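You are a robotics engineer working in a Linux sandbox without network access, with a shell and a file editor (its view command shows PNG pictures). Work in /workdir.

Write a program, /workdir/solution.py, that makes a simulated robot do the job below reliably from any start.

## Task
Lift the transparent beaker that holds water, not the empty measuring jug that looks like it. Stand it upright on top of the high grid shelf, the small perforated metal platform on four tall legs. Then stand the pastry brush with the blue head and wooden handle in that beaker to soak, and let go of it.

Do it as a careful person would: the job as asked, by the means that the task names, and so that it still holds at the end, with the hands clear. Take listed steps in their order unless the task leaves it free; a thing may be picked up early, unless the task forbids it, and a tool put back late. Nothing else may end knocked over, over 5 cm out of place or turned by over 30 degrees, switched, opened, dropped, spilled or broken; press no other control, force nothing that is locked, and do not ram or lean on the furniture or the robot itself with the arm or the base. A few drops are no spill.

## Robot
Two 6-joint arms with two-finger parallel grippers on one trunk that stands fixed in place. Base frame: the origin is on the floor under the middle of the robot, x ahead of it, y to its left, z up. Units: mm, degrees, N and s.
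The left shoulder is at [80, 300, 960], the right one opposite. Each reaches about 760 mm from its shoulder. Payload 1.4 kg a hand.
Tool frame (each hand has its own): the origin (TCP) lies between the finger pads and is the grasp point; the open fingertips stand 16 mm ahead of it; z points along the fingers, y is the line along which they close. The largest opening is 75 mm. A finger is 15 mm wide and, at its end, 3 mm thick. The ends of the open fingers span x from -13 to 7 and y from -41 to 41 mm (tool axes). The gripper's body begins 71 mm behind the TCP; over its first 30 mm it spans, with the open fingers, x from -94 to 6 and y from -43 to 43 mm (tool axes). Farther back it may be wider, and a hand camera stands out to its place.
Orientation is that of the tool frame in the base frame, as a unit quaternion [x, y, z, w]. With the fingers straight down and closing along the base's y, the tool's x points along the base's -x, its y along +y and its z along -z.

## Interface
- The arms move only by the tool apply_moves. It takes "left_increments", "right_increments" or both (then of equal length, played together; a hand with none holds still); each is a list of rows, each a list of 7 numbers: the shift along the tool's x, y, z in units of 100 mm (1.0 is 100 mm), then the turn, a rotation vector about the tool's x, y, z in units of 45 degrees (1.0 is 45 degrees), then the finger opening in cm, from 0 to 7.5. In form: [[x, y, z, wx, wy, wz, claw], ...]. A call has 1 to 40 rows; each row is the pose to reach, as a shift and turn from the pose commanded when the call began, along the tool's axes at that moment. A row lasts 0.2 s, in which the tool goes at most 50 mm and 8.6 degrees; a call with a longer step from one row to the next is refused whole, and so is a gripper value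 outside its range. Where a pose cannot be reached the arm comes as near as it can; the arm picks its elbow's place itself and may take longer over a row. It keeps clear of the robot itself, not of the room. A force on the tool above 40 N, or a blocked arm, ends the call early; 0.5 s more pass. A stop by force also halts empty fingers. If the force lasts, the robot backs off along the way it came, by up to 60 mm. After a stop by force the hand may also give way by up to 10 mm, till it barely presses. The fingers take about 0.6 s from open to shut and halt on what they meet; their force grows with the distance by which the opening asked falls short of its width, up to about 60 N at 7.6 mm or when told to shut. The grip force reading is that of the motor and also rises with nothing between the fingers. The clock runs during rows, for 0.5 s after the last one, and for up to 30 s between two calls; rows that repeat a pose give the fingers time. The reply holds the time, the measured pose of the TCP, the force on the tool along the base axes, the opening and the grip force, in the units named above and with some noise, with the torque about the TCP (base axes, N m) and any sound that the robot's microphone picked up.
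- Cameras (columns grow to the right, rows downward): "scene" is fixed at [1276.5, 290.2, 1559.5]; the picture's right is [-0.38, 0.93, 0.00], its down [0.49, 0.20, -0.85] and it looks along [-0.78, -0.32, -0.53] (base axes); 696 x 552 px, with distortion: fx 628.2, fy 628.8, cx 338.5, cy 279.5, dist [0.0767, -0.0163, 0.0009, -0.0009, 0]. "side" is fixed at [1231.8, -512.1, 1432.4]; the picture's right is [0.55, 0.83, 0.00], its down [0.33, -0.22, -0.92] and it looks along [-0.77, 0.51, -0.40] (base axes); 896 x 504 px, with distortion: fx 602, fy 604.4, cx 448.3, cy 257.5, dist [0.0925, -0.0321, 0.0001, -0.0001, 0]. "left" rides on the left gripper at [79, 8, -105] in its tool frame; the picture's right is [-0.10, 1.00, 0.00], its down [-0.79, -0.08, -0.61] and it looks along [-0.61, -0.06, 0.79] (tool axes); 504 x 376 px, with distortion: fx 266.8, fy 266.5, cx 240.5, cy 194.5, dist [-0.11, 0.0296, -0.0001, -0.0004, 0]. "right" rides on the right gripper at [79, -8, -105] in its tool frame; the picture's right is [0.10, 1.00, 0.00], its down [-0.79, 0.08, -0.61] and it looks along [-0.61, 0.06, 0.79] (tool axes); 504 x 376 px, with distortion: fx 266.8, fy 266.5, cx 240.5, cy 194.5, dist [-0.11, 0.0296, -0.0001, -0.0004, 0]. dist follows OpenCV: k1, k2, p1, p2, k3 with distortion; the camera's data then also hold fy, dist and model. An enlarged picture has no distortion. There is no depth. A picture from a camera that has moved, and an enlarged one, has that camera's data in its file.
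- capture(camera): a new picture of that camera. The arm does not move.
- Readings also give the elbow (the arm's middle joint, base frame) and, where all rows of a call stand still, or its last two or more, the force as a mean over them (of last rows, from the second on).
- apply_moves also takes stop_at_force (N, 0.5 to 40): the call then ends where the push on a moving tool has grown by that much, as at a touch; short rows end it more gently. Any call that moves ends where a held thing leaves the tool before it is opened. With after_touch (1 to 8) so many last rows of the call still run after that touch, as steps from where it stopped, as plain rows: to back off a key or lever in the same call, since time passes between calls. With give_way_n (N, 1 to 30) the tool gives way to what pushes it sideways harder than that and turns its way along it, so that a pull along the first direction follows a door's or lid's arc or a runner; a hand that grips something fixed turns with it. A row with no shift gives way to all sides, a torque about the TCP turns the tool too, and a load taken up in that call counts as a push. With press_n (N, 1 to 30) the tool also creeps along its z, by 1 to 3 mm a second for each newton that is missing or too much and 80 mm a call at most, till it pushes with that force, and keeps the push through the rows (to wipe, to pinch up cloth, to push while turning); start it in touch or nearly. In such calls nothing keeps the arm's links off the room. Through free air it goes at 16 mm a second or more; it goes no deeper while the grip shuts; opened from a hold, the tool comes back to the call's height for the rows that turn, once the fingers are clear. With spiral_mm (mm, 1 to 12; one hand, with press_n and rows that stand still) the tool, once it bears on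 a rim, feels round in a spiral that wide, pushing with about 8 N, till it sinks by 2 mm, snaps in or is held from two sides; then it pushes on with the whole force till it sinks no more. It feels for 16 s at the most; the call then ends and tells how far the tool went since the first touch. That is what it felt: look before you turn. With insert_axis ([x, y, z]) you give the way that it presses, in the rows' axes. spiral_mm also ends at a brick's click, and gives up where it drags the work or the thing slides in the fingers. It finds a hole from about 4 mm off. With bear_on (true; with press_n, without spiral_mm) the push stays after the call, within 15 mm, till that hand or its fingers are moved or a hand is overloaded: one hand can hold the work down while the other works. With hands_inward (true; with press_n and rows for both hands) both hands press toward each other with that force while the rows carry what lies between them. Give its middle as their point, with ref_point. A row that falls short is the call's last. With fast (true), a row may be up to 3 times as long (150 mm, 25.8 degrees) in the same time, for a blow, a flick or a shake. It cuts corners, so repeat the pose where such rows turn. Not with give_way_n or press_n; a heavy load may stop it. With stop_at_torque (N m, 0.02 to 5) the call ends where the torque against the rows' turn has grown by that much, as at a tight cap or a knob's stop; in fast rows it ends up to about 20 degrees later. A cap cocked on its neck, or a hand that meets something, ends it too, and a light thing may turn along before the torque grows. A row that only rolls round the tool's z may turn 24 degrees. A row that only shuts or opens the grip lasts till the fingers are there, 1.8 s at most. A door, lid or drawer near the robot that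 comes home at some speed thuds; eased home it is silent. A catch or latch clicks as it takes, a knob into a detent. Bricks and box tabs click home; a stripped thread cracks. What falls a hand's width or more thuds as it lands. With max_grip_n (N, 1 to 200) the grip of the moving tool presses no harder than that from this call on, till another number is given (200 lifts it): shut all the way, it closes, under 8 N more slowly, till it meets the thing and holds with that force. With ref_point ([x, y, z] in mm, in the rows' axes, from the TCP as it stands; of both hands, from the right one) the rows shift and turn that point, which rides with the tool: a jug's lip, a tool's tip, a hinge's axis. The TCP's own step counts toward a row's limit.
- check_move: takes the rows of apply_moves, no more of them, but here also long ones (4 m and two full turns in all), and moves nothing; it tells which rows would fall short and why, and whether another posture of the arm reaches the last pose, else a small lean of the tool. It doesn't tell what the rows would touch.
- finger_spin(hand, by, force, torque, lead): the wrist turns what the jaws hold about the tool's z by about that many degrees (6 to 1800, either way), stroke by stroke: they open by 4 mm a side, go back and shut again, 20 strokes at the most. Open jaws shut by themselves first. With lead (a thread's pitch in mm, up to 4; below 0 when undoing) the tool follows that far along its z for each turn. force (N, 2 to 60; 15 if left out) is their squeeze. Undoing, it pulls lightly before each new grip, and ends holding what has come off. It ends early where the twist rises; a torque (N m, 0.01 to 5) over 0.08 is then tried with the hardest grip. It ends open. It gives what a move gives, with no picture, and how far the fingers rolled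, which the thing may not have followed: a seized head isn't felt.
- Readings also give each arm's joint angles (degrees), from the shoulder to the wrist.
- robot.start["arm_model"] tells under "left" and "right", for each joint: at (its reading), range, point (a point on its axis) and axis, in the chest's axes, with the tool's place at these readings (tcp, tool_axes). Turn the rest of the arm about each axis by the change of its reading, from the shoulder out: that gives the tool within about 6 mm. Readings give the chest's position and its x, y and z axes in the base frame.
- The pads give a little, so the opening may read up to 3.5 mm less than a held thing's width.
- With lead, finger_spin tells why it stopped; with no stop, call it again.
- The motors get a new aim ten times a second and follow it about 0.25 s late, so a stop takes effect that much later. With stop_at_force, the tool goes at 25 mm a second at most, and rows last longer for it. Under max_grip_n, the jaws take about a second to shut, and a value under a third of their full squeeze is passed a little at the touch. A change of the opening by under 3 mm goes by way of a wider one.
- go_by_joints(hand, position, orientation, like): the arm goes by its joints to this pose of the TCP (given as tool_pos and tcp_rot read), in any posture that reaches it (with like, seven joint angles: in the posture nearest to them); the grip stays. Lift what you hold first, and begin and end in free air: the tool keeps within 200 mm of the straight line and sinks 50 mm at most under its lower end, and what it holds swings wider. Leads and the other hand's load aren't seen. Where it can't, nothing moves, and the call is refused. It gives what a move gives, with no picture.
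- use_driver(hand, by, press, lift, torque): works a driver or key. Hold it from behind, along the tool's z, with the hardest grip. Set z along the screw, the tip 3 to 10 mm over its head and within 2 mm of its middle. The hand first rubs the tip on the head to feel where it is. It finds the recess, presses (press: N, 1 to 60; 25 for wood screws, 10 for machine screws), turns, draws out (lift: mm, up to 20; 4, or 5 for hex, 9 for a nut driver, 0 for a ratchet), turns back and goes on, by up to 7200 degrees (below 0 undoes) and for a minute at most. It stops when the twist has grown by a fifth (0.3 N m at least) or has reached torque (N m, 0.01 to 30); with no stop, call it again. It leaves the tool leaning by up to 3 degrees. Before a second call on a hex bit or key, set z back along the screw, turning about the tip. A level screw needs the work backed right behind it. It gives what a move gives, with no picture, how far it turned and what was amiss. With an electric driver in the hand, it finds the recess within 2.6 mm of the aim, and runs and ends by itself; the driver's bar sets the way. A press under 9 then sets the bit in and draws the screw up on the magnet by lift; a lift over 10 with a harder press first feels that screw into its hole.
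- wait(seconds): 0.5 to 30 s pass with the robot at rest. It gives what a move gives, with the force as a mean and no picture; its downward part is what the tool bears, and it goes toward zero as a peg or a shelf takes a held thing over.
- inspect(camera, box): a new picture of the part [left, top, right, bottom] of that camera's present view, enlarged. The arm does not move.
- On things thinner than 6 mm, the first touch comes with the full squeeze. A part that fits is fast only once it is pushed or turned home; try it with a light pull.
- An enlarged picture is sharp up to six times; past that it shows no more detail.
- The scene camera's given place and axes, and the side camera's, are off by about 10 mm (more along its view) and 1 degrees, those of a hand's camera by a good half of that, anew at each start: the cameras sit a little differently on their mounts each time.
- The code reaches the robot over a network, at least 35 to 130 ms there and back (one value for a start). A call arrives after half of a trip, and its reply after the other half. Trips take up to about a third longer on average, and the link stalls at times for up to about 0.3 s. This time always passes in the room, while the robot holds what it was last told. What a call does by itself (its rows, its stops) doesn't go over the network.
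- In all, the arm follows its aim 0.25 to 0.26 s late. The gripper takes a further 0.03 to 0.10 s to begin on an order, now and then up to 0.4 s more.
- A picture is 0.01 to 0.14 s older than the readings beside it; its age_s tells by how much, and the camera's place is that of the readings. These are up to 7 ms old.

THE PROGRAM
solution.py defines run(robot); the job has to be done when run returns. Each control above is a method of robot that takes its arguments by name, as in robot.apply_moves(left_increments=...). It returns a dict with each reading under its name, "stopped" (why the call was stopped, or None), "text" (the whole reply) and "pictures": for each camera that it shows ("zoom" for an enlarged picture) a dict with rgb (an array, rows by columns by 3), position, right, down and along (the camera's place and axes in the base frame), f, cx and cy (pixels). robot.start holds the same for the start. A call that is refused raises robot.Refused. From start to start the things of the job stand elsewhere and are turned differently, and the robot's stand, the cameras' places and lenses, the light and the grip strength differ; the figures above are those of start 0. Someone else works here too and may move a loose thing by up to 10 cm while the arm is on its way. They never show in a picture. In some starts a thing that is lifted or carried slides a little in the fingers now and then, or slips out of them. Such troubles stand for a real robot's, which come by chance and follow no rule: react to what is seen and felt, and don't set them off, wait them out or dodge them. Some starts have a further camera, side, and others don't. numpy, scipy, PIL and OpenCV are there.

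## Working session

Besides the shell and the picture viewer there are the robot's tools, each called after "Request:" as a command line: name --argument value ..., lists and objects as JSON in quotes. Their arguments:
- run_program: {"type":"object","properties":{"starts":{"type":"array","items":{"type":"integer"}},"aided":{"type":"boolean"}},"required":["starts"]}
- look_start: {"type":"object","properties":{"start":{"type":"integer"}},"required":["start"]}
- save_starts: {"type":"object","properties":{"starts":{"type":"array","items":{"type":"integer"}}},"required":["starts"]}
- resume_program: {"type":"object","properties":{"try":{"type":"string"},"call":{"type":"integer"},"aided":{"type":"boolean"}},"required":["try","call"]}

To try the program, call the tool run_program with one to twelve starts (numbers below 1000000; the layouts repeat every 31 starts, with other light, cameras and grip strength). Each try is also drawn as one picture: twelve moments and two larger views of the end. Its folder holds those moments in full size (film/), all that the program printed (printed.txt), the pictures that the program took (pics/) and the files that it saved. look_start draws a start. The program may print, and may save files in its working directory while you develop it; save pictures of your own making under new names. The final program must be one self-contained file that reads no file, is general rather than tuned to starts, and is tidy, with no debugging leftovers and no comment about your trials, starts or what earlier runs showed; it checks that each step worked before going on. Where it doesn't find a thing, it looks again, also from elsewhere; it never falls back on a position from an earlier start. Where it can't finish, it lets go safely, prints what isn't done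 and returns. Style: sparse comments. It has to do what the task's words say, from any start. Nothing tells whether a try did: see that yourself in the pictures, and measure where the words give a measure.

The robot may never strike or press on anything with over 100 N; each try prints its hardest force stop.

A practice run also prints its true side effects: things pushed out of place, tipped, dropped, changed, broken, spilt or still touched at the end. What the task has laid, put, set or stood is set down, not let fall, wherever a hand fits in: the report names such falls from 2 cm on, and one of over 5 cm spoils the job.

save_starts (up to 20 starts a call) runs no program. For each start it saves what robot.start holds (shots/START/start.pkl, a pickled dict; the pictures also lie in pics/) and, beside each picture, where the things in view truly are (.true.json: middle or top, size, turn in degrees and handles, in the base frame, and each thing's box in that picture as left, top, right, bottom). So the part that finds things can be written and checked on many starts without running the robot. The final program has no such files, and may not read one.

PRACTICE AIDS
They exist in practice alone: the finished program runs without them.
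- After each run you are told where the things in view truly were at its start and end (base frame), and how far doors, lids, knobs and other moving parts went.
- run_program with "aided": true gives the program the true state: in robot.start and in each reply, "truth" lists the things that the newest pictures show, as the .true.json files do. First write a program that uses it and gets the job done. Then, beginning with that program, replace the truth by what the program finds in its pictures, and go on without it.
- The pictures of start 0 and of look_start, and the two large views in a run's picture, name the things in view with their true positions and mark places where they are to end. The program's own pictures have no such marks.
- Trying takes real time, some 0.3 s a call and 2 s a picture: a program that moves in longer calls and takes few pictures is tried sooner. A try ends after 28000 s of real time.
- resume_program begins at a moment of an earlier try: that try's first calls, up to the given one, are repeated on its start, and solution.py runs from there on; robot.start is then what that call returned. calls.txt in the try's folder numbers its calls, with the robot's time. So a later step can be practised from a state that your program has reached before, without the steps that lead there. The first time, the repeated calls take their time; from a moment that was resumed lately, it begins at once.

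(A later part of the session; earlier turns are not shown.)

```bash
cd /workdir && cat src/g_match.py src/h_survey.py src/x_run.py
```

```text
# ---------------------------------------------------------------- telling things in pictures

def prepare(view, hand, lens):
    """Adds the maps that the matching reads: the run of lines, log brightness and tints, and what the hand hides."""
    img = cv2.GaussianBlur(np.log(view.rgb.astype(np.float32) + 15), (0, 0), .7)
    fine = img - cv2.GaussianBlur(img, (0, 0), 4)
    gx, gy = cv2.Sobel(fine, -1, 1, 0) / 8, cv2.Sobel(fine, -1, 0, 1) / 8
    tensor = cv2.GaussianBlur(np.dstack([dot(gx, gx) - dot(gy, gy), 2 * dot(gx, gy), dot(gx, gx) + dot(gy, gy)]),
                              (0, 0), 1.1)
    norm = .65 * tensor[..., 2] + .45 * cv2.GaussianBlur(tensor[..., 2], (0, 0), 3.5)
    view.run = tensor[..., :2] / (norm + 3 * np.percentile(norm, 15) + 1e-4)[..., None]
    red = img[..., 0] - img[..., 1]
    view.bright, view.blue, view.wood = img.mean(-1), img[..., 2] - img[..., :2].max(-1), np.minimum(red, 1.2 - 2 * red)
    view.free = np.ones(view.bright.shape, np.float32)
    tool = tool_balls(hand, view.opening)[:FINGERS]
    corners = tool[:, None, :3] + tool[:, None, 3:] * np.r_[np.eye(3), -np.eye(3)]
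    for finger in lens.project(corners).reshape(2, -1, 2):
        cv2.fillConvexPoly(view.free, cv2.convexHull(finger.astype(np.int32)), 0)
    view.free[int(lens.project([6, 0, -60])[1]):] = 0
    view.free[[0, -1]] = view.free[:, [0, -1]] = 0


def line_match(view, p, R, points, ways):
    """Per placing of a thing: how well lines of the picture run along its curves, and the share in sight."""
    P = p[:, None] + points @ inverse(R)
    uv = view.project(P)
    t = unit(view.project(P + .5 * ways @ inverse(R)) - uv)
    run, seen = sample(view.run, uv), sample(view.free, uv)
    score = run[..., 0] * (t[..., 1] ** 2 - t[..., 0] ** 2) - run[..., 1] * 2 * t[..., 0] * t[..., 1]
    return np.array([(score * seen).mean(1), seen.mean(1)])


def circle_match(view, p, R, radius, height, gap=0):
    turns = np.arange(gap + 2.5, 360 - gap, 5)
    return line_match(view, p, R, ring(radius, height, turns), heading(turns + 90))


def side_match(view, p, R):
    eye = apply(inverse(R), view.p - p)
    flare = (Beaker.RIM - Beaker.FOOT) / Beaker.HEIGHT
    half = np.degrees(np.arccos(np.clip((Beaker.FOOT + flare * eye[:, 2]) / length(eye[:, :2]), -1, 1)))
    side, height = combos([-1, 1], np.arange(8, 105, 6))
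    out = heading(bearing(eye)[:, None] + side * half[:, None])
    return line_match(view, p, R, out * (Beaker.wall(height) - 1)[:, None] + height[:, None] * UP, UP + flare * out)


def handle_match(view, p, R, blur=2.):
    """The same for the black handle, by the contrast across its outline."""
    axis = np.array([-Beaker.HANDLE, 0, 0])
    eye = apply(inverse(R), view.p - p) - axis
    side, height = combos([-1, 1], np.linspace(24, 98, 8))
    side, height = np.r_[side, [-.4, .4] * 2], np.r_[height, 18, 18, 104, 104]
    end = np.r_[[0] * 16, -1, -1, 1, 1][:, None]
    centre = axis + height[:, None] * UP
    ray = unit(centre - axis - eye[:, None])
    across = unit(np.cross(ray, UP))
    upward = np.cross(across, ray)
    edge = centre + Beaker.ROD * (side[:, None] * across + .6 * end * np.abs(ray[..., 2:]) * upward)
    out = np.where(end, end * upward, side[:, None] * across)
    uv = view.project(p[:, None] + np.stack([edge + blur * out, edge - blur * out, edge - 7 * out]) @ inverse(R))
    outer, inner, core = sample(view.bright, uv)
    seen = sample(view.free, uv[0])
    score = np.tanh((outer - np.maximum(inner, (inner + core) / 2)) / .3)
    return np.array([(score * seen).mean(1), seen.mean(1)])


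def beaker_match(view, p, R, blur=2.5):
    """Evidence for beakers so placed: near 0 where they would be out of sight, below 0 where they are missing."""
    grip = np.array([-Beaker.HANDLE, 0, 60])
    line = grip + unit(apply(inverse(R), view.p - p) - grip)[:, None] * np.arange(30, 130, 16)[:, None]
    behind = (from_post(line, 0 * UP, Beaker.RIM, Beaker.HEIGHT) < 3).any(1)
    parts = [(np.where(behind, .5, 1), .4, handle_match(view, p, R, blur)),
             (1.5, .25, circle_match(view, p, R, 54.5, 108.5, 25)), (.6, .25, side_match(view, p, R))]
    return sum(weight * (score - chance * seen) for weight, chance, (score, seen) in parts)


def shows_water(views, beaker):
    """Whether a level line stands out in the lower part of the beaker."""
    p, R = beaker.p[None], beaker.R[None]
    score, seen = np.transpose([sum(circle_match(view, p, R, Beaker.wall(z) - 2, z)[:, 0] for view in views)
                                for z in range(10, 68, 2)])
    score = score / (seen + .2)
    return (score[3:-3] - (score[:-6] + score[6:]) / 2).max() > .08


def brush_match(view, p, R, blur=2.):
    """Evidence for brushes so placed, from the outlines of the blue head and the reddish handle."""
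    eye, (along, across, _) = apply(inverse(R), view.p - p)[:, None], np.eye(3)

    def facing(way, places, middle):
        side, place = combos([-1, 1], places)
        centres = middle + place[:, None] * way
        return centres, side[:, None] * unit(np.cross(way, centres - eye))

    def contrast(tint, edge, out):
        uv = view.project(p[:, None] + np.stack([edge + blur * out, edge - blur * out, edge - 5 * out]) @ inverse(R))
        outer, inner, core = sample(tint, uv)
        return (inner + core) / 2 - outer, core, sample(view.free, uv[0])

    half, total = np.array([Brush.HEAD, Brush.WIDE, Brush.THICK]) / 2, 0
    for way, places, weight in ((along, np.linspace(-24, 24, 6), .7), (across, np.linspace(-12, 12, 4), .6)):
        centres, out = facing(way, places, half * along)
        step, core, seen = contrast(view.blue, centres + half * np.tanh(6 * out) * (1 - way), out)
        total += weight * ((np.tanh(np.minimum(step / .25, (core + .03) / .08).clip(0)) - .3) * seen).mean(1)
    centres, out = facing(along, np.linspace(66, 196, 16), 0)
    half = np.outer(Brush.width(centres[:, 0]), across) / 2 + 4.5 * UP
    edge = centres + half * unit(half * out)
    step, core, seen = contrast(view.wood, edge, out)
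    total += .8 * ((np.tanh(np.minimum(step, core - .08) / .06) - .3) * seen).mean(1)
    total += .8 * (line_match(view, p, R, edge, along[None])[0] - .2 * seen.mean(1))
    return total * np.minimum(450 / length(eye[:, 0]), 1)


def refine(rate, thing, shift, turn, pivot=(0., 0., 0.), axes=np.eye(3)):
    """The best rated pose near the thing's own; shift and turn tell how far that may be off, about the pivot."""
    rng, spread, pivot = np.random.default_rng(0), np.r_[shift, turn], thing.at(pivot)

    def posed(x):
        R = rotv(np.radians(x[..., 3:] * spread[3:]) @ axes.T)
        return pivot + x[..., :3] * spread[:3] @ axes.T + R @ (thing.p - pivot), R @ thing.R

    x, scatter = np.zeros(6), np.eye(6) * 1.3
    for count in (900, 400, 300, 300, 200, 200):
        tries = x + rng.normal(size=(count, 6)) @ scatter
        best = tries[np.argsort(.018 * dot(tries, tries) - rate(*posed(tries)))[:16]]
        x, scatter = best.mean(0), np.linalg.cholesky(1.5 * np.cov(best.T) + .1 * scatter.T @ scatter).T
    return type(thing)(*posed(x))


def distinct(points, scores, apart, count):
    """Indices of the best scores whose points lie apart."""
    order, kept = np.argsort(-scores), []
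    while len(order) and len(kept) < count:
        kept.append(order[0])
        order = order[length(points[order] - points[order[0]]) > apart]
    return kept


def search_beaker(views, feet):
    """The likeliest beaker whose handle stands over one of these points."""
    def rate(p, R):
        return sum(beaker_match(view, p, R) for view in views)

    votes = np.zeros(len(feet))
    for view in views:
        uv = view.project(feet[:, None] + np.outer([35, 60, 85], UP))
        some = sample(view.bright, uv).max(1) < np.percentile(view.bright[view.free > 0], 55)
        some &= sample(view.free, uv).mean(1) > .5
        if some.any():
            score, seen = handle_match(view, feet[some] + [Beaker.HANDLE, 0, 0], np.eye(3)[None], 4.)
            votes[some] += np.maximum(score - .4 * seen, 0)
    R = np.tile(spin(UP, np.arange(0, 360, 3)), (10, 1, 1))
    p = np.repeat(feet[distinct(feet, votes, 12, 10)], 120, 0) + Beaker.HANDLE * R[..., 0]
    found = [refine(rate, Beaker(p[k], R[k]), [3, 3, 1], [0, 0, 3]) for k in distinct(p, rate(p, R), 12, 3)]
    return max(found, key=lambda beaker: beaker.rated(rate))


def best_brush(views, p, R, odds, shift, turn, pivot=Brush.MIDDLE, axes=np.eye(3)):
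    """Refines the likeliest of these poses and returns the best."""
    def rate(p, R, blur=2.):
        return sum(brush_match(view, p, R, blur) for view in views)

    likeliest = distinct(np.c_[p, p + Brush.LONG * R[..., 0]], rate(p, R, 3.5) + odds, 20, 4)
    found = [refine(rate, Brush(p[k], R[k]), shift, turn, pivot, R[k] @ axes) for k in likeliest]
    return found[np.argmax([brush.rated(rate) for brush in found] + (odds + 0 * p[:, 0])[likeliest])]


def search_brush(views, spots):
    """The likeliest brush that lies with its head on one of these points."""
    spots, votes = spots + Brush.THICK / 2 * UP, np.zeros(len(spots))
    for view in views:
        uv = view.project(spots[:, None, None] + np.array([ring(r, 0, np.arange(0, 360, 45)) for r in (13, 42)]))
        inner, outer = (np.clip(sample(view.blue, uv) / .1, 0, 1) * sample(view.free, uv)).mean(2).T
        votes += np.maximum(inner - outer, 0) * np.minimum(450 / length(spots - view.p), 1)
    R = np.tile(spin(UP, np.arange(0, 360, 3)), (30, 1, 1))
    p = np.repeat(spots[distinct(spots, votes, 10, 30)], 120, 0) - Brush.HEAD / 2 * R[..., 0]
    return best_brush(views, p, R, 0, [5, 3, 2], [0, 2, 2])


def search_held(views, brush, p, R):
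    """The brush in a hand that has this pose; between the pads it may have slid and turned."""
    turn, slide = combos(np.arange(-60, 61, 3), np.arange(-40, 41, 5))
    turned = spin(R[:, 1], turn)
    tips = p + apply(turned, brush.p - p + np.outer(slide, brush.R[:, 0]))
    side = unit(np.cross(brush.R[:, 0], R[:, 1]))
    axes = brush.R.T @ np.c_[brush.R[:, 0], np.cross(side, brush.R[:, 0]), side]
    return best_brush(views, tips, turned @ brush.R, -np.abs(turn) / 100 - np.abs(slide) / 150, [4, 3, 5], [12, 3, 1.5],
                      (p - brush.p) @ brush.R, axes)


def search_standing(views, beaker):
    """The likeliest brush that leans head down in the beaker."""
    side, back, across, twist = combos(np.arange(0, 360, 8), np.arange(-32, 9, 10), [-15, 0, 15], [0, 45, 90, 135])
    tips = back[:, None] * heading(side) + across[:, None] * heading(side + 90) + 8 * UP
    way = ring(Beaker.RIM - 9, Beaker.HEIGHT, side) - tips
    R = spin(UP, bearing(way)) @ spin([0., 1, 0], angle(way, UP) - 90) @ spin([1., 0, 0], twist)
    return best_brush(views, beaker.p + tips, R, 0, [4, 4, 4], [15, 2.5, 2.5])


# ---------------------------------------------------------------- looking around

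def patch(half, height=0.):
    x, y = combos([-1, 0, 1], [-1, 0, 1])
    return np.c_[half * x, half * y, np.full(9, height)]


def find_shelf(scene):
    left, right = scene.arms
    for arm, y in [(right, -200), (right, -200), (right, -80), (left, 80), (right, -360), (left, 240)] * 2:
        scene.view_from(arm, patch(110) + [600, y, 1020], far=(260, 380), earlier=scene.views)
        if scene.shelf is not None:
            return
    raise Trouble('the grid shelf was not found')


def learn_arm(scene, arm):
    """Looks at the shelf from several postures, which shows how the arm's readings err."""
    for _ in range(8):
        own = [view for view in scene.views if view.arm is arm]
        if sum(any(grid.whole for grid in view.grids) for view in own) >= 3:
            return
        scene.view_from(arm, scene.shelf.at(patch(70)), far=(190, 400), steep=(27, 85), earlier=own)
    if not arm.known:
        raise Trouble(f'the {arm.hand} camera did not see the shelf')


def ground(scene, step, shelf=False):
    """Points of the table and the plate, and of the shelf if asked, that lie about within reach."""
    x, y, z = combos(np.arange(420, 930, step), np.arange(-600, 600, step), [0, PLATE_THICK])
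    points = np.c_[x, y, z + scene.table()]
    x, y = combos(*[np.arange(-150, 151, step)] * 2)
    return np.r_[points, scene.shelf.p + np.c_[x, y, 0 * x]] if shelf else points


def find(scene, search, match, near, views=(), guess=None, steep=(20, 75), proof=None):
    """Looks around, first near the given point, until a thing has been seen well from two sides."""
    x, y = combos([580, 740], np.arange(-320, 321, 160))
    spots = np.c_[np.r_[near[0], x], np.r_[near[1], y], np.full(len(x) + 1, scene.table() + 40)]
    spots, views, aimed = list(spots[np.argsort(length(spots - spots[0]))]) * 2, list(views), []

    def best():
        thing = search(views)
        return thing, [thing.rated(lambda p, R: match(view, p, R)) for view in views]

    if guess is None and views:
        guess, ratings = best()
        guess = guess if max(ratings) > .5 else None
    for turn in range(20):
        arms = scene.arms[::-1] if turn % 2 == 0 else scene.arms
        if guess is None:
            spot = spots.pop(0)
            targets, far = patch(100) + spot, (260, 400)
        else:
            targets, far = guess.at(guess.MARKS), (190, 350)
        view = scene.view_from(arms[0], targets, far, steep, aimed) or scene.view_from(arms[1], targets, far, steep, aimed)
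        if view is None:
            guess = None
            continue
        views, aimed = views[-4:] + [view], aimed + [view] if guess is not None else []
        guess, ratings = best()
        if ratings[-1] < .3 or len(aimed) > 4:
            views, aimed = [view], []
            guess, ratings = best()
        good = [rating for view, rating in zip(views, ratings) if view in aimed and rating > .5]
        if len(good) >= 2 and ratings[-1] > .5 and sum(good) > 1.7 and (proof is None or proof(aimed, guess)):
            return guess
        if max(ratings) < .5:
            guess = None
    return None


# ---------------------------------------------------------------- the job

def retire(scene):
    """Lays the brush down if it is still held, and takes the hands away."""
    for arm in scene.arms:
        with reported():
            if arm.held and arm.opening >= EMPTY:
                lay_down(scene, arm)
            scene.park(arm)


def run(robot):
    scene, undone = Scene(robot), ['standing the beaker on the shelf', 'standing the brush in the beaker']
    try:
        find_shelf(scene)
        for arm in scene.arms[::-1]:
            learn_arm(scene, arm)
        scene.note('surveyed')
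        shelve_beaker(scene, scene.views)
        undone.pop(0)
        soak_brush(scene)
        print('Done: the brush soaks in the beaker on the shelf.')
    except Trouble as trouble:
        print(f'Not done: {" and ".join(undone)}, because {trouble}.')
    finally:
        retire(scene)
```

```bash
cd /workdir && cat src/k_beaker.py
```

```text
# ---------------------------------------------------------------- moving the beaker

FIRM = 4.  # the least merit of a grip that may carry the beaker to the shelf
SURE = 6.5  # a grip on the handle with this score needs no better
EMPTY = 1.2  # fingers that shut below this hold nothing
HIGH, LOW = 55., 9.  # how far the beaker hovers over the shelf, and over the ground while it is shifted


def handle_grips(turns=np.arange(-97.5, 98, 7.5), pitches=(5, 10, 15, 20, 25, 30), heights=(62, 70, 76)):
    turn, pitch, height = combos(turns, pitches, heights)
    p, R = np.c_[0 * height - Beaker.HANDLE, 0 * height, height], tool_rot(turn, pitch)
    tool = tool_balls('right', 34.)
    P = p[:, None] + tool[:, :3] @ inverse(R)
    gap = np.minimum(Beaker.from_wall(P) - 4, Beaker.from_bridge(P)) - tool[:, 3]
    ok = (gap[:, :FINGERS].min(1) > 0) & (gap[:, FINGERS:].min(1) > 6)
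    merit = 10 - np.abs(turn) / 40 - np.abs(pitch - 18) / 20 - np.abs(height - 70) / 16
    return SimpleNamespace(p=p[ok], R=R[ok], merit=merit[ok], back=(12 * UP - 65 * heading(turn))[ok], ready=R[ok],
                           opening=np.full(ok.sum(), 34.))


def rim_grips():
    """One finger dips inside and the two pinch the wall; a flatter hand and a nearer spot save reach."""
    place, way, pitch, ahead = combos(np.arange(0, 360, 5), [-1, 1], np.r_[7, 10:26:2.5, 30], [17, 11, 5])
    along, depth = heading(place + 90 * way), np.minimum(42 * np.tan(np.radians(pitch)), 23)[:, None]
    R = spin(heading(place + 90), 6.2) @ tool_rot(place + 90 * way, pitch)
    p = ring(55.3 - (42 - ahead[:, None]) ** 2 / 216, Beaker.HEIGHT - depth, place)
    p += ahead[:, None] * along - R @ [6, 0, 16]
    tool = tool_balls('right', 24.)
    P = p[:, None] + tool[:, :3] @ inverse(R)
    gap = np.min([Beaker.from_spout(P), Beaker.from_bridge(P), Beaker.from_handle(P)], 0) - tool[:, 3]
    ok = (gap.min(1) > 3) & ((Beaker.from_wall(P) - tool[:, 3])[:, FINGERS:].min(1) > 6)
    merit = np.interp(pitch, [7, 15, 20, 25, 30], [0, 3.5, 5, 6, 6.3]) - np.maximum(8 - gap.min(1), 0) / 10
    merit = np.where(ahead < 17, np.minimum(merit, FIRM) - (17 - ahead) / 7, merit)
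    return SimpleNamespace(p=p[ok], R=R[ok], merit=merit[ok], back=((depth + 20) * UP - 28 * along)[ok],
                           ready=tool_rot(place + 90 * way, pitch / 3)[ok], opening=np.full(ok.sum(), 24.))


def by_handle(grip):
    return Beaker.from_handle(grip.p) < 0


def comfort(scene, arm, p, R, opening, held=None, but=None):
    """Rates poses by their room to joint limits and obstacles: 0 is ample, -inf is not possible."""
    q, free = arm.solve(p, R)
    out, ok = np.full(free.shape, -np.inf), free > 0
    gap = scene.gaps(arm, q[ok], opening, held, but, alone=True).min(-1)
    out[ok] = np.where(gap > 7, np.minimum(gap - 20, 0) / 13 + np.minimum(free[ok] - 10, 0) / 10, -np.inf)
    return out


def ranked_grips(scene):
    """The grips that can be taken on the beaker, the best first."""
    beaker, found = scene.beaker, []
    for arm in scene.arms:
        for kind in (handle_grips(), rim_grips()):
            ease = [comfort(scene, arm, beaker.at(p), beaker.R @ R, kind.opening[0], but=beaker)
                    for p, R in ((kind.p, kind.R), (kind.p + kind.back, kind.ready))]
            kind.score = kind.merit + np.min(ease, 0)
            found += rows(kind, np.flatnonzero(kind.score > -np.inf), arm=arm)
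    return sorted(found, key=lambda grip: -grip.score)


def stands(scene, grip, feet, turns, hover):
    """Rates places where this grip could set the beaker down and leave it."""
    R = spin(UP, turns)
    return np.min([comfort(scene, grip.arm, feet + R @ (grip.p + step), R @ grip.R, grip.opening, but=scene.beaker)
                   for step in (0 * UP, hover * UP, grip.back)], 0)


def shelf_stand(scene, grip):
    turns, nearer = combos(np.arange(0, 360, 5), [0, 12])
    feet = scene.shelf.p + nearer[:, None] * heading(bearing(BASE[grip.arm.hand] - scene.shelf.p))
    ease = stands(scene, grip, feet, turns, HIGH) - nearer / 8
    swing = np.abs(grip.arm.solve(feet + spin(UP, turns) @ grip.p, spin(UP, turns) @ grip.R)[0][:, 4])
    k = np.argmax(ease - swing / 100)
    return Beaker(feet[k], spin(UP, turns[k])), ease[k]


def plan_shelving(scene, grips):
    """The best firm grip together with a stand on the shelf."""
    best = SimpleNamespace(score=-np.inf)
    for arm in scene.arms:
        for grip in [grip for grip in grips if grip.arm is arm and grip.merit >= FIRM][:120]:
            if grip.score > best.score:
                stand, ease = shelf_stand(scene, grip)
                if grip.score + ease > best.score:
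                    best = SimpleNamespace(grip=grip, stand=stand, lift=HIGH, score=grip.score + ease)
    return best


def prospects(scene, feet, turns):
    """Rates stands by the best grip on the handle from there to the shelf, or by how far they are from one."""
    kind, best = handle_grips(np.arange(-75, 76, 15), [20], [70]), np.full(len(feet), -np.inf)
    for arm in scene.arms:
        for grip in rows(kind, range(len(kind.p)), arm=arm):
            worth = grip.merit + shelf_stand(scene, grip)[1]
            if worth > SURE:
                best = np.maximum(best, worth + stands(scene, grip, feet, turns, 30))
    good = best > SURE + .5
    to_turn = np.abs(wrap(turns[:, None] - turns[good])).min(1, initial=180)
    far = length(feet - min(BASE.values(), key=lambda base: length(base - scene.shelf.p)))
    return np.where(good, np.minimum(best, 9), SURE - 1 - to_turn / 30 - np.maximum(far - 670, 0) / 25)


def plan_shift(scene, grips):
    """A grip, and a stand nearby that brings the handle into reach, or nearer to it."""
    beaker, best = scene.beaker, SimpleNamespace(score=-np.inf)
    x, y, turn = combos(np.arange(-96, 25, 12), np.arange(-60, 61, 15), np.arange(-165, 166, 15))
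    shift, now = np.c_[x, y, 0 * x], bearing(beaker.R[:, 0])
    foot = beaker.p - scene.from_fixtures(beaker.p + 7 * UP) * UP + 7 * UP
    ok = scene.from_fixtures(foot + shift[:, None] + ring(38, -2, np.arange(0, 360, 45))).max(1) < 0
    for share in (.33, .67, 1):
        P = Beaker.BALLS[:, :3] @ inverse(spin(UP, now + share * turn)) + (foot + share * shift + 30 * UP)[:, None]
        ok &= (scene.from_fixtures(P) - Beaker.BALLS[:, 3]).min(1) > 22 * share
    shift, turn = shift[ok], turn[ok]
    worth = prospects(scene, beaker.p + np.r_[shift, [0 * UP]], now + np.r_[turn, 0])
    gain = worth[:-1] - min(worth[-1], SURE) - length(shift) / 200 - np.abs(turn) / 300
    shift, turn, gain = shift[gain > .2], turn[gain > .2], gain[gain > .2]
    kinds = np.array([np.r_[grip.R[:, 2], grip.p / 100, grip.arm is scene.arms[0]] for grip in grips]).reshape(-1, 7)
    for k in distinct(kinds, np.array([grip.score for grip in grips]), .16, 40) if len(gain) else ():
        grip = grips[k]
        score = gain + min(grip.score - FIRM, 0) / 2.5
        score += np.min([stands(scene, grip, beaker.p + share * shift, now + share * turn, 15) for share in (.5, 1)], 0)
        j = score.argmax()
        if score[j] > best.score:
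            stand = Beaker(beaker.p + shift[j], spin(UP, now + turn[j]))
            best = SimpleNamespace(grip=grip, stand=stand, lift=LOW, score=score[j])
    return best


def plan_move(scene, tried):
    """The beaker goes up by its handle; till that is in reach, it is shifted and turned by its rim."""
    grips = ranked_grips(scene)
    direct = plan_shelving(scene, grips)
    if direct.score < SURE and (tried < 10 or direct.score == -np.inf):
        shift = plan_shift(scene, grips)
        if shift.score > -np.inf:
            return shift
    if direct.score == -np.inf:
        raise Trouble('the beaker is out of reach')
    return direct


def find_beaker(scene, near, views=()):
    last, scene.beaker, feet = scene.beaker, None, ground(scene, 3, shelf=scene.been_high)
    found = find(scene, lambda views: search_beaker(views, feet), beaker_match, near, views, last, proof=shows_water)
    scene.beaker = found or last
    if found is None:
        raise Trouble('the beaker of water was not found')


def on_shelf(scene):
    off = np.abs((scene.beaker.p - scene.shelf.p) @ scene.shelf.R)
    return off[2] < 10 and off[:2].max() < SHELF_HALF - Beaker.FOOT - 3


def sight_beaker(scene, grip, beaker, shift, turn):
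    """The beaker as the gripping hand's camera sees it, or None if it is not about where it should be."""
    view = scene.look(grip.arm)

    def rate(p, R):
        return beaker_match(view, p, R, 1.5)

    beaker = refine(rate, beaker, shift, turn, grip.p)
    handle, in_sight = handle_match(view, beaker.p[None], beaker.R[None])[:, 0]
    scene.note('sight', view, beaker, rate, handle, in_sight)
    return None if beaker.rated(rate) < .22 or by_handle(grip) and handle < .6 * in_sight - .1 else beaker


def hand_poses(grip, states):
    """Where the hand is for upright beakers given as x, y, z and turn."""
    R = spin(UP, states[..., 3])
    return states[..., :3] + R @ grip.p, R @ grip.R


def beaker_way(scene, grip, stand, lift):
    """From where the beaker stands: up, across to that height above the new stand, and down."""
    arm, source = grip.arm, scene.beaker
    held = source.seen_from(source.at(grip.p), source.R @ grip.R)

    def gaps(states):
        q, free = arm.solve(*hand_poses(grip, states))
        return scene.gaps(arm, q, 10., held, source).min(-1), 16 + 8 * free

    start = np.r_[source.p, bearing(source.R[:, 0])]
    end = np.r_[stand.p, start[3] + wrap(bearing(stand.R[:, 0]) - start[3])]
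    raised = start + np.r_[min(lift, 30) * (UP + .3 * heading(bearing(BASE[arm.hand] - source.p))), 0]
    way = scene.route(raised, end + [0, 0, lift, 0], np.array([70., 70, 70 if lift == HIGH else 2, 25]), gaps,
                      (55, 40, 25, 12) if lift == HIGH else (8, 0))
    if way is None:
        raise Trouble('no free way for the beaker')
    return np.r_[[start], way, [end]]


def sight_held(scene, grip):
    arm = grip.arm
    seen = sight_beaker(scene, grip, arm.held.carried(*arm.pose()), [4, 4, 6], [4, 4, 5])
    arm.held = seen.seen_from(*arm.pose()) if seen else arm.held
    return seen


def holds_well(scene, grip):
    seen = sight_held(scene, grip)
    return seen and ((grip.arm.pose()[0] - seen.p) @ seen.R - grip.p)[2] < 9 and angle(seen.R[:, 2], UP) < 11


def righted(scene, grip, state):
    """The hand's pose that brings the beaker, as it now hangs, to its stand, as upright as the arm can."""
    arm, seen = grip.arm, sight_held(scene, grip)
    p, R = arm.pose()
    for share in (1, .5, 0) if seen else ():
        turn = rotv(share * np.cross(seen.R[:, 2], UP))
        low = Beaker.FOOT * length((turn @ seen.R)[:2, 2])
        pose = state[:3] + low * UP + turn @ (p - seen.p), turn @ R
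        if comfort(scene, arm, pose[0] + np.outer([0, 20], UP), np.array([pose[1]] * 2), arm.opening).min() > -np.inf:
            return pose
    return hand_poses(grip, state)


def set_down(scene, grip, state):
    """Lowers the beaker till its stand bears it, and lets go."""
    arm = grip.arm
    height = max((arm.pose()[0] - hand_poses(grip, state)[0])[2], 0)
    p, R = righted(scene, grip, state)
    arm.line(p + height * UP, R, .3)
    scene.note('hover')
    arm.line(p, R, .15)
    if arm.opening < EMPTY:
        raise Trouble('the beaker left the fingers')
    arm.held, arm.trim = None, np.zeros(6)
    scene.beaker = Beaker(state[:3], spin(UP, state[3]))
    arm.line(p - 4 * UP, R, .05)
    arm.ease()
    scene.note('borne')
    arm.grip(grip.opening)


def carry(scene, grip, way, high):
    """Takes the gripped beaker along the way in short legs; if the hold fails early on the way up, it goes back."""
    arm, opening = grip.arm, grip.arm.opening
    play = 1. if by_handle(grip) else max(.4 * opening, 1.5)
    legs = [np.linspace(a, b, int(length(b - a) / 70) + 2)[1:] for a, b in zip(way[1:-2], way[2:-1])]
    states, passed = np.concatenate([way[:2]] + legs), 0
    try:
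        arm.lift_off()
        for passed, (a, b) in enumerate(zip(states, states[1:])):
            scene.been_high |= b[2] > scene.shelf.p[2]
            arm.follow(*hand_poses(grip, np.linspace(a, b, 30)), .5 if passed else .2)
            if not passed:
                arm.settle(*hand_poses(grip, b), 4.)
                scene.note('raised')
            slid = abs(arm.opening - opening) > play
            if high and passed < len(states) / 2 and (slid or not (passed or holds_well(scene, grip))):
                raise Trouble('the beaker is not held well')
        arm.settle(*hand_poses(grip, states[-1]), 3.)
    except Trouble:
        if arm.opening >= EMPTY:
            for state in states[1:passed + 1][::-1]:
                arm.line(*hand_poses(grip, state), .4)
            set_down(scene, grip, way[0])
        raise
    set_down(scene, grip, way[-1])


def move_beaker(scene, grip, stand, lift):
    arm = grip.arm

    def pose(share=0.):
        return scene.beaker.at(grip.p + share * grip.back), scene.beaker.R @ (grip.ready if share == 1 else grip.R)

    def check():
        scene.beaker = sight_beaker(scene, grip, scene.beaker, [3, 3, 3], [0, 0, 1.5])
        if scene.beaker is None:
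            raise Trouble('the beaker is no longer where it was seen')

    scene.park(arm.other)
    arm.grip(grip.opening)
    scene.travel(arm, arm.solve(*pose(1))[0])
    arm.settle(*pose(1), 2.)
    check()
    try:
        arm.line(*pose(.1), .3)
        arm.settle(*pose())
        check()
        # The deeper the pads sit on the round wall, the farther it wedges them apart.
        for least in (5.5, 5., 4.5) if lift == HIGH else (4.5, 3.5, 2.):
            arm.grip(grip.opening)
            arm.settle(*pose())
            arm.grip(0.)
            scene.note('shut')
            if arm.opening > least:
                break
            scene.beaker.p -= 2.5 * UP
        if not least < arm.opening < grip.opening - 9:
            raise Trouble('the fingers did not get the beaker')
        way = beaker_way(scene, grip, stand, lift)
        arm.held, scene.beaker = scene.beaker.seen_from(*pose()), None
        carry(scene, grip, way, lift == HIGH)
    finally:
        arm.held = None
        arm.grip(grip.opening)
        p, R = arm.pose()
        arm.line(p + R @ grip.R.T @ grip.back, R, .3)


def shelve_beaker(scene, views=()):
    near = np.array([700., 0.])
    for tried in range(15):
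        find_beaker(scene, near, views)
        scene.note('found')
        if on_shelf(scene):
            return
        plan = plan_move(scene, tried)
        near, views = scene.beaker.p, ()
        scene.note('plan', plan.grip, plan.stand)
        with reported():
            move_beaker(scene, plan.grip, plan.stand, plan.lift)
    raise Trouble('the beaker could not be put on the shelf')
```

```bash
cd /workdir && cat src/m_brush.py src/n_soak.py
```

```text
# ---------------------------------------------------------------- grips on the brush, and poses for it

BRUSH_OPENING = 36.
NEAR_END = 150.  # a grip beyond this place on the handle stays above the beaker's rim
LEAN = 27.
WAIST = 122.  # the handle is narrowest here, so a pinch does not squeeze it along
SNUG = 25.  # the grip force for the brush


def brush_grips(places, pitches, leans, twists=(0,), lying=False):
    """Grips in the brush's frame; one with a twist turns the lying brush into line as the fingers shut."""
    place, way, pitch, lean, twist = combos(places, [0, 180], pitches, leans, twists)
    R, spot = spin([1., 0, 0], lean) @ tool_rot(way, pitch), np.outer(place, [1, 0, 0])
    if lying:
        corner = np.c_[np.clip(.7 * (90 - pitch) - 1, -8, 6), 0 * pitch, 0 * pitch + 16]
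        p = spot + np.outer(np.abs(lean) / 7 - Brush.THICK / 2, UP) - apply(R, corner)
    else:
        p = spot - R @ [-3, 0, 5]
    turn = spin(UP, twist)
    return SimpleNamespace(p=p, R=R, at=spot + apply(turn, p - spot), turned=turn @ R, place=place, pitch=pitch,
                           lean=lean, twist=twist, opening=np.interp(np.abs(twist), [0, 58], [40, 75]))


def in_hand(p, R):
    """The brush in the frame of a tool that has this pose in the brush's own frame."""
    return Brush(np.zeros(3), np.eye(3)).seen_from(p, R)


def tool_for(held, p, R):
    """The tool's poses that give the held thing these poses."""
    R = R @ held.R.T
    return p - R @ held.p, R


def best_dip(scene, arm, held):
    """The pose, head down and leaning in the beaker, to which this hold can best bring the brush."""
    side, twist = combos(np.arange(0, 360, 15), np.arange(0, 360, 15))
    R = spin(UP, side) @ spin([0., 1, 0], LEAN - 90) @ spin([1., 0, 0], twist)
    low = np.abs(R[:, 2, 1]) * Brush.WIDE / 2 + np.abs(R[:, 2, 2]) * Brush.THICK / 2
    p = scene.beaker.p - 14 * heading(side) + np.outer(low + 6, UP)
    at, turn = tool_for(held, p, R)
    ease = np.zeros(len(p))
    for step in (0, 120 * UP, 50 * UP, -75 * turn[..., 2]):
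        ok = ease > -np.inf
        ease[ok] = np.minimum(ease[ok], comfort(scene, arm, (at + step)[ok], turn[ok], BRUSH_OPENING, but=scene.brush))
    q = arm.solve(at + 120 * UP, turn)[0]
    ease -= np.maximum(50 - q[:, 2], 0) / 40 + np.abs(q[:, 4:]).sum(1) / 400
    k = ease.argmax()
    return Brush(p[k], R[k]), ease[k]


def hands_apart(giver, held, taker, p, R):
    """The gap between the two hands for grips of the taker, given in the brush's frame, while each comes or goes."""
    def cloud(arm, p, R):
        tool = tool_balls(arm.hand, BRUSH_OPENING)
        tool = np.r_[tool, tool - [0, 0, 28, 0], tool - [0, 0, 56, 0]]
        return p[..., None, :] + tool[:, :3] @ inverse(R), tool[:, 3]

    (theirs, r0), (ours, r1) = cloud(giver, -held.p @ held.R, held.R.T), cloud(taker, p, R)
    gap = (cdist(ours.reshape(-1, 3), theirs) - r0).min(1).reshape(len(p), -1) - r1
    return np.minimum(gap.min(1), (Brush.distance(ours) - r1)[:, FINGERS:TOOL_BALLS].min(1))


def takers_grips(scene, arm):
    """Grips in free air with their merit: those that can dip the brush, or else some that leave its end free."""
    pitches, leans = np.arange(50, 126, 15), np.arange(0, 360, 90)
    grips = brush_grips([168, 182], pitches, leans)
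    ease = np.repeat([best_dip(scene, arm, in_hand(p, R))[1] for p, R in zip(grips.p[::4], grips.R[::4])], 4)
    dips = ease.max() > -np.inf
    if not dips:
        grips, ease = brush_grips([85], pitches, leans), -3
    grips.dips = dips
    grips.merit = ease - np.abs(grips.pitch - 90) / 100 - (grips.lean % 180 > 0) / 4 - (grips.place > 175) / 5
    return grips


def plan_handover(scene, giver, held, grips, over):
    """The taker's grip and a pose of the brush, about over that point, where the two hands can meet."""
    taker = giver.other
    merit = grips.merit + np.interp(hands_apart(giver, held, taker, grips.p, grips.R), [8, 9, 25], [-1e3, -1, 0])
    q = scene.rng.uniform([-45, -25, 48, -70, -68, -95], [45, 70, 125, 70, 68, 95], (40000, 6))
    q[:, 0] += bearing(over - BASE[taker.hand])
    p, R = fk(taker.hand, q)
    ok = (length((p - over)[:, :2]) < 260) & (p[:, 2] > over[2] + 70) & (p[:, 2] < over[2] + 380)
    q, p, R, best = q[ok], p[ok], R[ok], None
    for k in np.argsort(-merit)[:10]:
        if merit[k] < -100 or best and merit[k] < best.score:
            break
        turn = R @ grips.R[k].T
        tip = p - turn @ grips.p[k]
        pose, middle = tool_for(held, tip, turn), tip + turn @ [100, 0, 0]
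        (own, free), ready = giver.solve(*pose), taker.solve(p - 55 * R[..., 2], R)
        free = np.min([free, ready[1], giver.solve(pose[0] - 55 * pose[1][..., 2], pose[1])[1], own[:, 2] - 35], 0)
        score = merit[k] + np.minimum(free - 14, 0) / 12 - length(middle - over - 170 * UP) / 200
        score -= np.maximum(scene.shelf.p[0] - 30 - middle[:, 0], 0) / 80  # stay well over the table
        some = [j for j in np.argsort(np.where(free > 3, -score, np.inf))[:60] if free[j] > 3]
        for j in some:
            if best and score[j] < best.score:
                break
            (ours, r0), (theirs, r1) = balls(giver.hand, own[j], 20.), balls(taker.hand, np.array([q[j], ready[0][j]]), 20.)
            apart = cdist(ours, theirs.reshape(-1, 3)).reshape(len(r0), 2, -1).min(1) - r0[:, None] - r1
            apart[:TOOL_BALLS, :TOOL_BALLS] = np.inf
            room = min(scene.gaps(giver, own[j], 20., held, scene.brush, True).min(), apart.min() - ELBOW_ROOM,
                       scene.gaps(taker, np.array([q[j], ready[0][j]]), BRUSH_OPENING, None, scene.brush, True).min())
            if room > 30:
                best = SimpleNamespace(score=score[j], p=grips.p[k], R=grips.R[k], brush=Brush(tip[j], turn[j]))
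    return best


def lift_step(arm, p, height):
    return height * (UP + .3 * heading(bearing(BASE[arm.hand] - p)))


def ranked_picks(scene):
    """The grips that can be taken on the lying brush, the best first."""
    brush, picks = scene.brush, []
    for twist in range(-60, 61, 15):
        grips = brush_grips([75, 90, 105, WAIST, 160, 180], np.r_[42:60:3, 60:121:10], np.arange(-18, 19, 6), [twist], True)
        merit = -(grips.lean * grips.opening / 260) ** 2 - (twist / 26) ** 2 - np.maximum(55 - grips.pitch, 0) / 12
        merit -= np.abs(grips.place - WAIST) / 80 + np.maximum(WAIST - grips.place, 0) / 40
        p, R, opening = brush.at(grips.at), brush.R @ grips.turned, grips.opening[0]
        spot = np.outer(grips.place, [1, 0, 0])[:, None]
        swept = brush.at(spot + (Brush.BALLS[:, :3] - spot) @ spin(UP, twist).T)
        has_room = (scene.from_fixtures(swept).min(1) > 3) | (twist == 0)
        for arm in scene.arms:
            q, free = arm.solve(p, R)
            free = np.min([free] + [arm.solve(p + lift_step(arm, brush.p, up), R)[1] + 2 for up in (35, 60)], 0)
            ok = np.flatnonzero((free > 0) & has_room)
            P, radii = balls(arm.hand, q[ok], opening)
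            gap = np.minimum(scene.gaps(arm, q[ok], opening, None, brush, True), brush.away(P) - radii + 3)
            gap[:, TOOL_BALLS:] -= 16
            palm = gap[:, FINGERS:].min(1)
            score = merit[ok] + np.minimum(palm - 14, 0) / 8 + np.minimum(free[ok] - 12, 0) / 7
            fits = (palm > 4) & (gap[:, :FINGERS].min(1) > -8)
            grips.score = np.zeros(len(p))
            grips.score[ok] = score
            picks += rows(grips, ok[fits], arm=arm)
    return sorted(picks, key=lambda pick: -pick.score)


def plan_pick(scene):
    """The best grip from which the brush can get into the beaker, directly or by way of the other hand."""
    picks, takes = ranked_picks(scene), {arm: takers_grips(scene, arm) for arm in scene.arms}
    ends = [pick for pick in picks if pick.place > NEAR_END and takes[pick.arm].dips][:60]
    direct = [(pick.score + best_dip(scene, pick.arm, in_hand(pick.p, pick.R))[1], pick) for pick in ends]
    score, best = max([(-np.inf, None)] + direct, key=lambda entry: entry[0])
    for dips in (True, False) if score < -3.5 else ():
        useful = [pick for pick in picks if takes[pick.arm.other].dips == dips == (pick.place < NEAR_END)]
        for pick in useful[:8]:
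            grips, over = takes[pick.arm.other], scene.brush.at(Brush.MIDDLE)
            if pick.score - 2 > score and plan_handover(scene, pick.arm, in_hand(pick.p, pick.R), grips, over):
                return pick
    return best


def plan_laying(scene, arm, near):
    """A pose of the hand that lays the brush on the table near that point, as flat as its hold allows."""
    turn, tilt, flip, x, y = combos(np.arange(0, 360, 15), [0, 12, 25, 40], np.arange(0, 360, 90), [0, 40], [-70, 0, 70])
    R = spin(UP, turn) @ spin([0., 1, 0], -tilt) @ spin([1., 0, 0], flip)
    body, p = Brush.BALLS[:, :3] @ inverse(R), near + np.c_[x, y, 0 * x] - R @ Brush.MIDDLE
    p[:, 2] = scene.table() + 7 - body[..., 2].min(1)
    ease = np.where(scene.from_fixtures(p[:, None] + body).min(1) > 6, -tilt / 10 - np.hypot(x, y) / 100, -np.inf)
    p, R = tool_for(arm.held, p, R)
    ease += np.min([comfort(scene, arm, p + up * UP, R, BRUSH_OPENING) for up in (12, 60)], 0)
    if ease.max() == -np.inf:
        raise Trouble('there is no place to lay the brush down')
    return p[ease.argmax()], R[ease.argmax()]


# ---------------------------------------------------------------- moving the brush

def ratings(match, views, thing):
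    return np.array([match(view, thing.p[None], thing.R[None])[0] for view in views])


def find_brush(scene):
    def search(views):
        return search_brush(views, spots[np.abs(scene.from_fixtures(spots)) < 6])

    scene.brush, spots = None, ground(scene, 4, shelf=True)
    scene.brush = find(scene, search, brush_match, scene.brush_spot, steep=(35, 85))
    if scene.brush is None:
        raise Trouble('the brush was not found')
    scene.brush_spot = scene.brush.at(Brush.MIDDLE)


def sight_brush(scene, arm, brush, shift, turn, pivot):
    """The brush as the camera of the hand that goes for it sees it."""
    view = scene.look(arm)

    def rate(p, R):
        return brush_match(view, p, R, 1.5)

    seen = refine(rate, brush, shift, turn, pivot, brush.R)
    scene.note('sightb', [view], brush, seen)
    if seen.rated(rate) < .3:
        raise Trouble('the brush is no longer where it was seen')
    return seen


def draw_back(arm, way):
    arm.grip(max(arm.claw, BRUSH_OPENING))
    p, R = arm.pose()
    arm.line(p + way, R, .3)


def pick_up(scene, pick):
    arm = pick.arm

    def pose(height):
        return scene.brush.at(pick.at) + lift_step(arm, scene.brush.p, height), scene.brush.R @ pick.turned

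    def check():
        scene.brush = sight_brush(scene, arm, scene.brush, [1.5, 3, 1], [0, 0, 1.5], [pick.place, 0, 0])

    scene.park(arm.other)
    arm.grip(pick.opening)
    above = pose(60)
    scene.travel(arm, arm.solve(*above)[0])
    try:
        check()
        arm.line(*pose(14), .4)
        arm.settle(*pose(14), 1.5)
        check()
        p, R = pose(0)
        arm.settle(p + 12 * UP, R)
        arm.line(p - 11 * UP, R, .12)
        scene.note('down')
        arm.grip(0., SNUG)
        scene.note('shut')
        if not 5 < arm.opening < Brush.width(pick.place) + 5:
            arm.grip(pick.opening)
            raise Trouble('the fingers did not get the brush')
        arm.held, scene.brush = in_hand(pick.p, pick.R), None
    finally:
        arm.line(*above, .3)


def watch(scene, arm, count=1, also=np.zeros((0, 3))):
    """Lets the other hand's camera tell how the brush sits in this hand, from so many good views."""
    brush, views = arm.held.carried(*arm.pose()), []
    for _ in range(count + 2):
        view = scene.view_from(arm.other, np.r_[brush.at(Brush.MARKS), also], (220, 420), (5, 70), views)
        if view is None or arm.opening < EMPTY:
            break
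        views.append(view)
        seen = search_held(views, arm.held.carried(*arm.pose()), *arm.pose())
        scene.note('sightb', views, brush, seen)
        evidence = ratings(brush_match, views, seen)
        if (evidence > .7).sum() >= count:
            arm.held = seen.seen_from(*arm.pose())
            return views
        if evidence.max() > .5:
            brush = seen
    raise Trouble('the brush was not seen well in the hand')


def hand_over(scene, giver):
    taker = giver.other
    watch(scene, giver)
    plan = plan_handover(scene, giver, giver.held, takers_grips(scene, taker), scene.brush_spot)
    if plan is None:
        raise Trouble('the hands cannot meet')
    scene.note('handover', plan)

    def pose(back):
        brush = giver.held.carried(*giver.pose())
        return brush.at(plan.p - back * plan.R[:, 2]), brush.R @ plan.R

    def check():
        seen = sight_brush(scene, taker, giver.held.carried(*giver.pose()), [1.5, 4, 4], [0, 2, 2], plan.p)
        giver.held = seen.seen_from(*giver.pose())
        if hands_apart(giver, giver.held, taker, plan.p[None], plan.R[None])[0] < 2:
            raise Trouble('the brush has slid, and the hands would touch')

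    scene.park(taker)
    scene.travel(giver, giver.solve(*tool_for(giver.held, plan.brush.p, plan.brush.R))[0])
    taker.grip(BRUSH_OPENING)
    scene.travel(taker, taker.solve(*pose(55))[0])
    check()
    leaver = taker
    try:
        taker.line(*pose(20), .3)
        taker.settle(*pose(20), 2.)
        check()
        taker.line(*pose(0), .2)
        taker.settle(*pose(0), 1.5)
        taker.grip(0., SNUG)
        scene.note('taken')
        if not 4 < taker.opening < 30:
            raise Trouble('the other hand did not get the brush')
        leaver, taker.held, giver.held = giver, in_hand(plan.p, plan.R), None
    finally:
        draw_back(leaver, -55 * leaver.pose()[1][:, 2])


def can_dip(scene, arm):
    return (-arm.held.p @ arm.held.R)[0] > NEAR_END - 10 and best_dip(scene, arm, arm.held)[1] > -np.inf


def confirm_beaker(scene, views):
    """Whether the beaker still stands about where it was seen; if not, it is looked for again."""
    def rate(p, R):
        return sum(beaker_match(view, p, R) for view in views)

    beaker = refine(rate, scene.beaker, [4, 4, 2], [0, 0, 2])
    scene.note('confirm', ratings(beaker_match, views, beaker), beaker)
    if ratings(beaker_match, views, beaker).max() < .4:
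        find_beaker(scene, beaker.p)
        return False
    scene.beaker = beaker
    return True


def dip(scene, arm):
    """Lowers the brush head first to the beaker's bottom and lets it lean on the rim."""
    other, goal, tip = arm.other, best_dip(scene, arm, arm.held)[0], scene.beaker.p
    p, R = tool_for(arm.held, goal.p, goal.R)
    scene.park(other)
    scene.travel(arm, arm.solve(p + 120 * UP, R)[0])
    if not confirm_beaker(scene, watch(scene, arm, 2, scene.beaker.at(Beaker.MARKS))):
        raise Trouble('the beaker was no longer where it had been seen')
    goal.p += scene.beaker.p - tip
    p, R = tool_for(arm.held, goal.p, goal.R)
    if comfort(scene, arm, p + np.outer([0, 50, 120], UP), np.array([R] * 3), BRUSH_OPENING).min() == -np.inf:
        raise Trouble('the brush has slid too far for this posture')
    scene.park(other)
    for height in (120, 30):
        arm.line(p + height * UP, R, .3)
        arm.settle(p + height * UP, R, 2.)
    arm.line(p - 3 * UP, R, .15)
    scene.note('dipped', goal)
    arm.held, scene.brush = None, goal
    draw_back(arm, -75 * R[:, 2])


def soaks(scene):
    """Whether the brush is seen to stand in the beaker, with its head at the bottom."""
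    targets, views = np.r_[scene.beaker.at(Beaker.MARKS), scene.beaker.at(ring(70, 190, np.arange(0, 360, 90)))], []
    scene.brush = scene.brush or Brush(scene.beaker.p, spin([0., 1, 0], -90))
    for arm in scene.arms * 2:
        view = scene.view_from(arm, targets, (240, 420), (10, 60), views)
        views += [view] if view else []
        if view and len(views) > 1:
            brush = search_standing(views, scene.beaker)
            scene.note('final', views, scene.brush, brush)
            tip = brush.p - scene.beaker.p
            if np.sort(ratings(brush_match, views, brush))[-2] > .45 and length(tip[:2]) < 50 and tip[2] < 22:
                scene.brush = brush
                return confirm_beaker(scene, views) or on_shelf(scene)
    return False


def lay_down(scene, arm):
    p, R = plan_laying(scene, arm, scene.brush_spot)
    scene.park(arm.other)
    scene.travel(arm, arm.solve(p + 60 * UP, R)[0])
    arm.line(p - 2 * UP, R, .2)
    arm.held = None
    draw_back(arm, 60 * UP)


def soak_brush(scene):
    failures, dipped = 0, False
    for turn in range(16):
        for arm in scene.arms:
            arm.held = arm.held if arm.opening >= EMPTY else None
        arm = next((arm for arm in scene.arms if arm.held), None)
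        if arm is None:
            if not on_shelf(scene):
                shelve_beaker(scene)
            if dipped and soaks(scene):
                return
            if turn >= 12:
                break
            find_brush(scene)
            scene.note('foundb')
            pick, failures, dipped = plan_pick(scene), 0, False
            if pick is None:
                raise Trouble('the brush is out of reach')
            scene.note('pick', pick)
        try:
            if arm is None:
                pick_up(scene, pick)
            elif failures >= 3 or turn >= 14 or not on_shelf(scene):
                lay_down(scene, arm)
            elif can_dip(scene, arm):
                dipped = True
                dip(scene, arm)
            else:
                hand_over(scene, arm)
        except Trouble as trouble:
            print(trouble)
            failures += 1
    raise Trouble('the brush could not be stood in the beaker')
```

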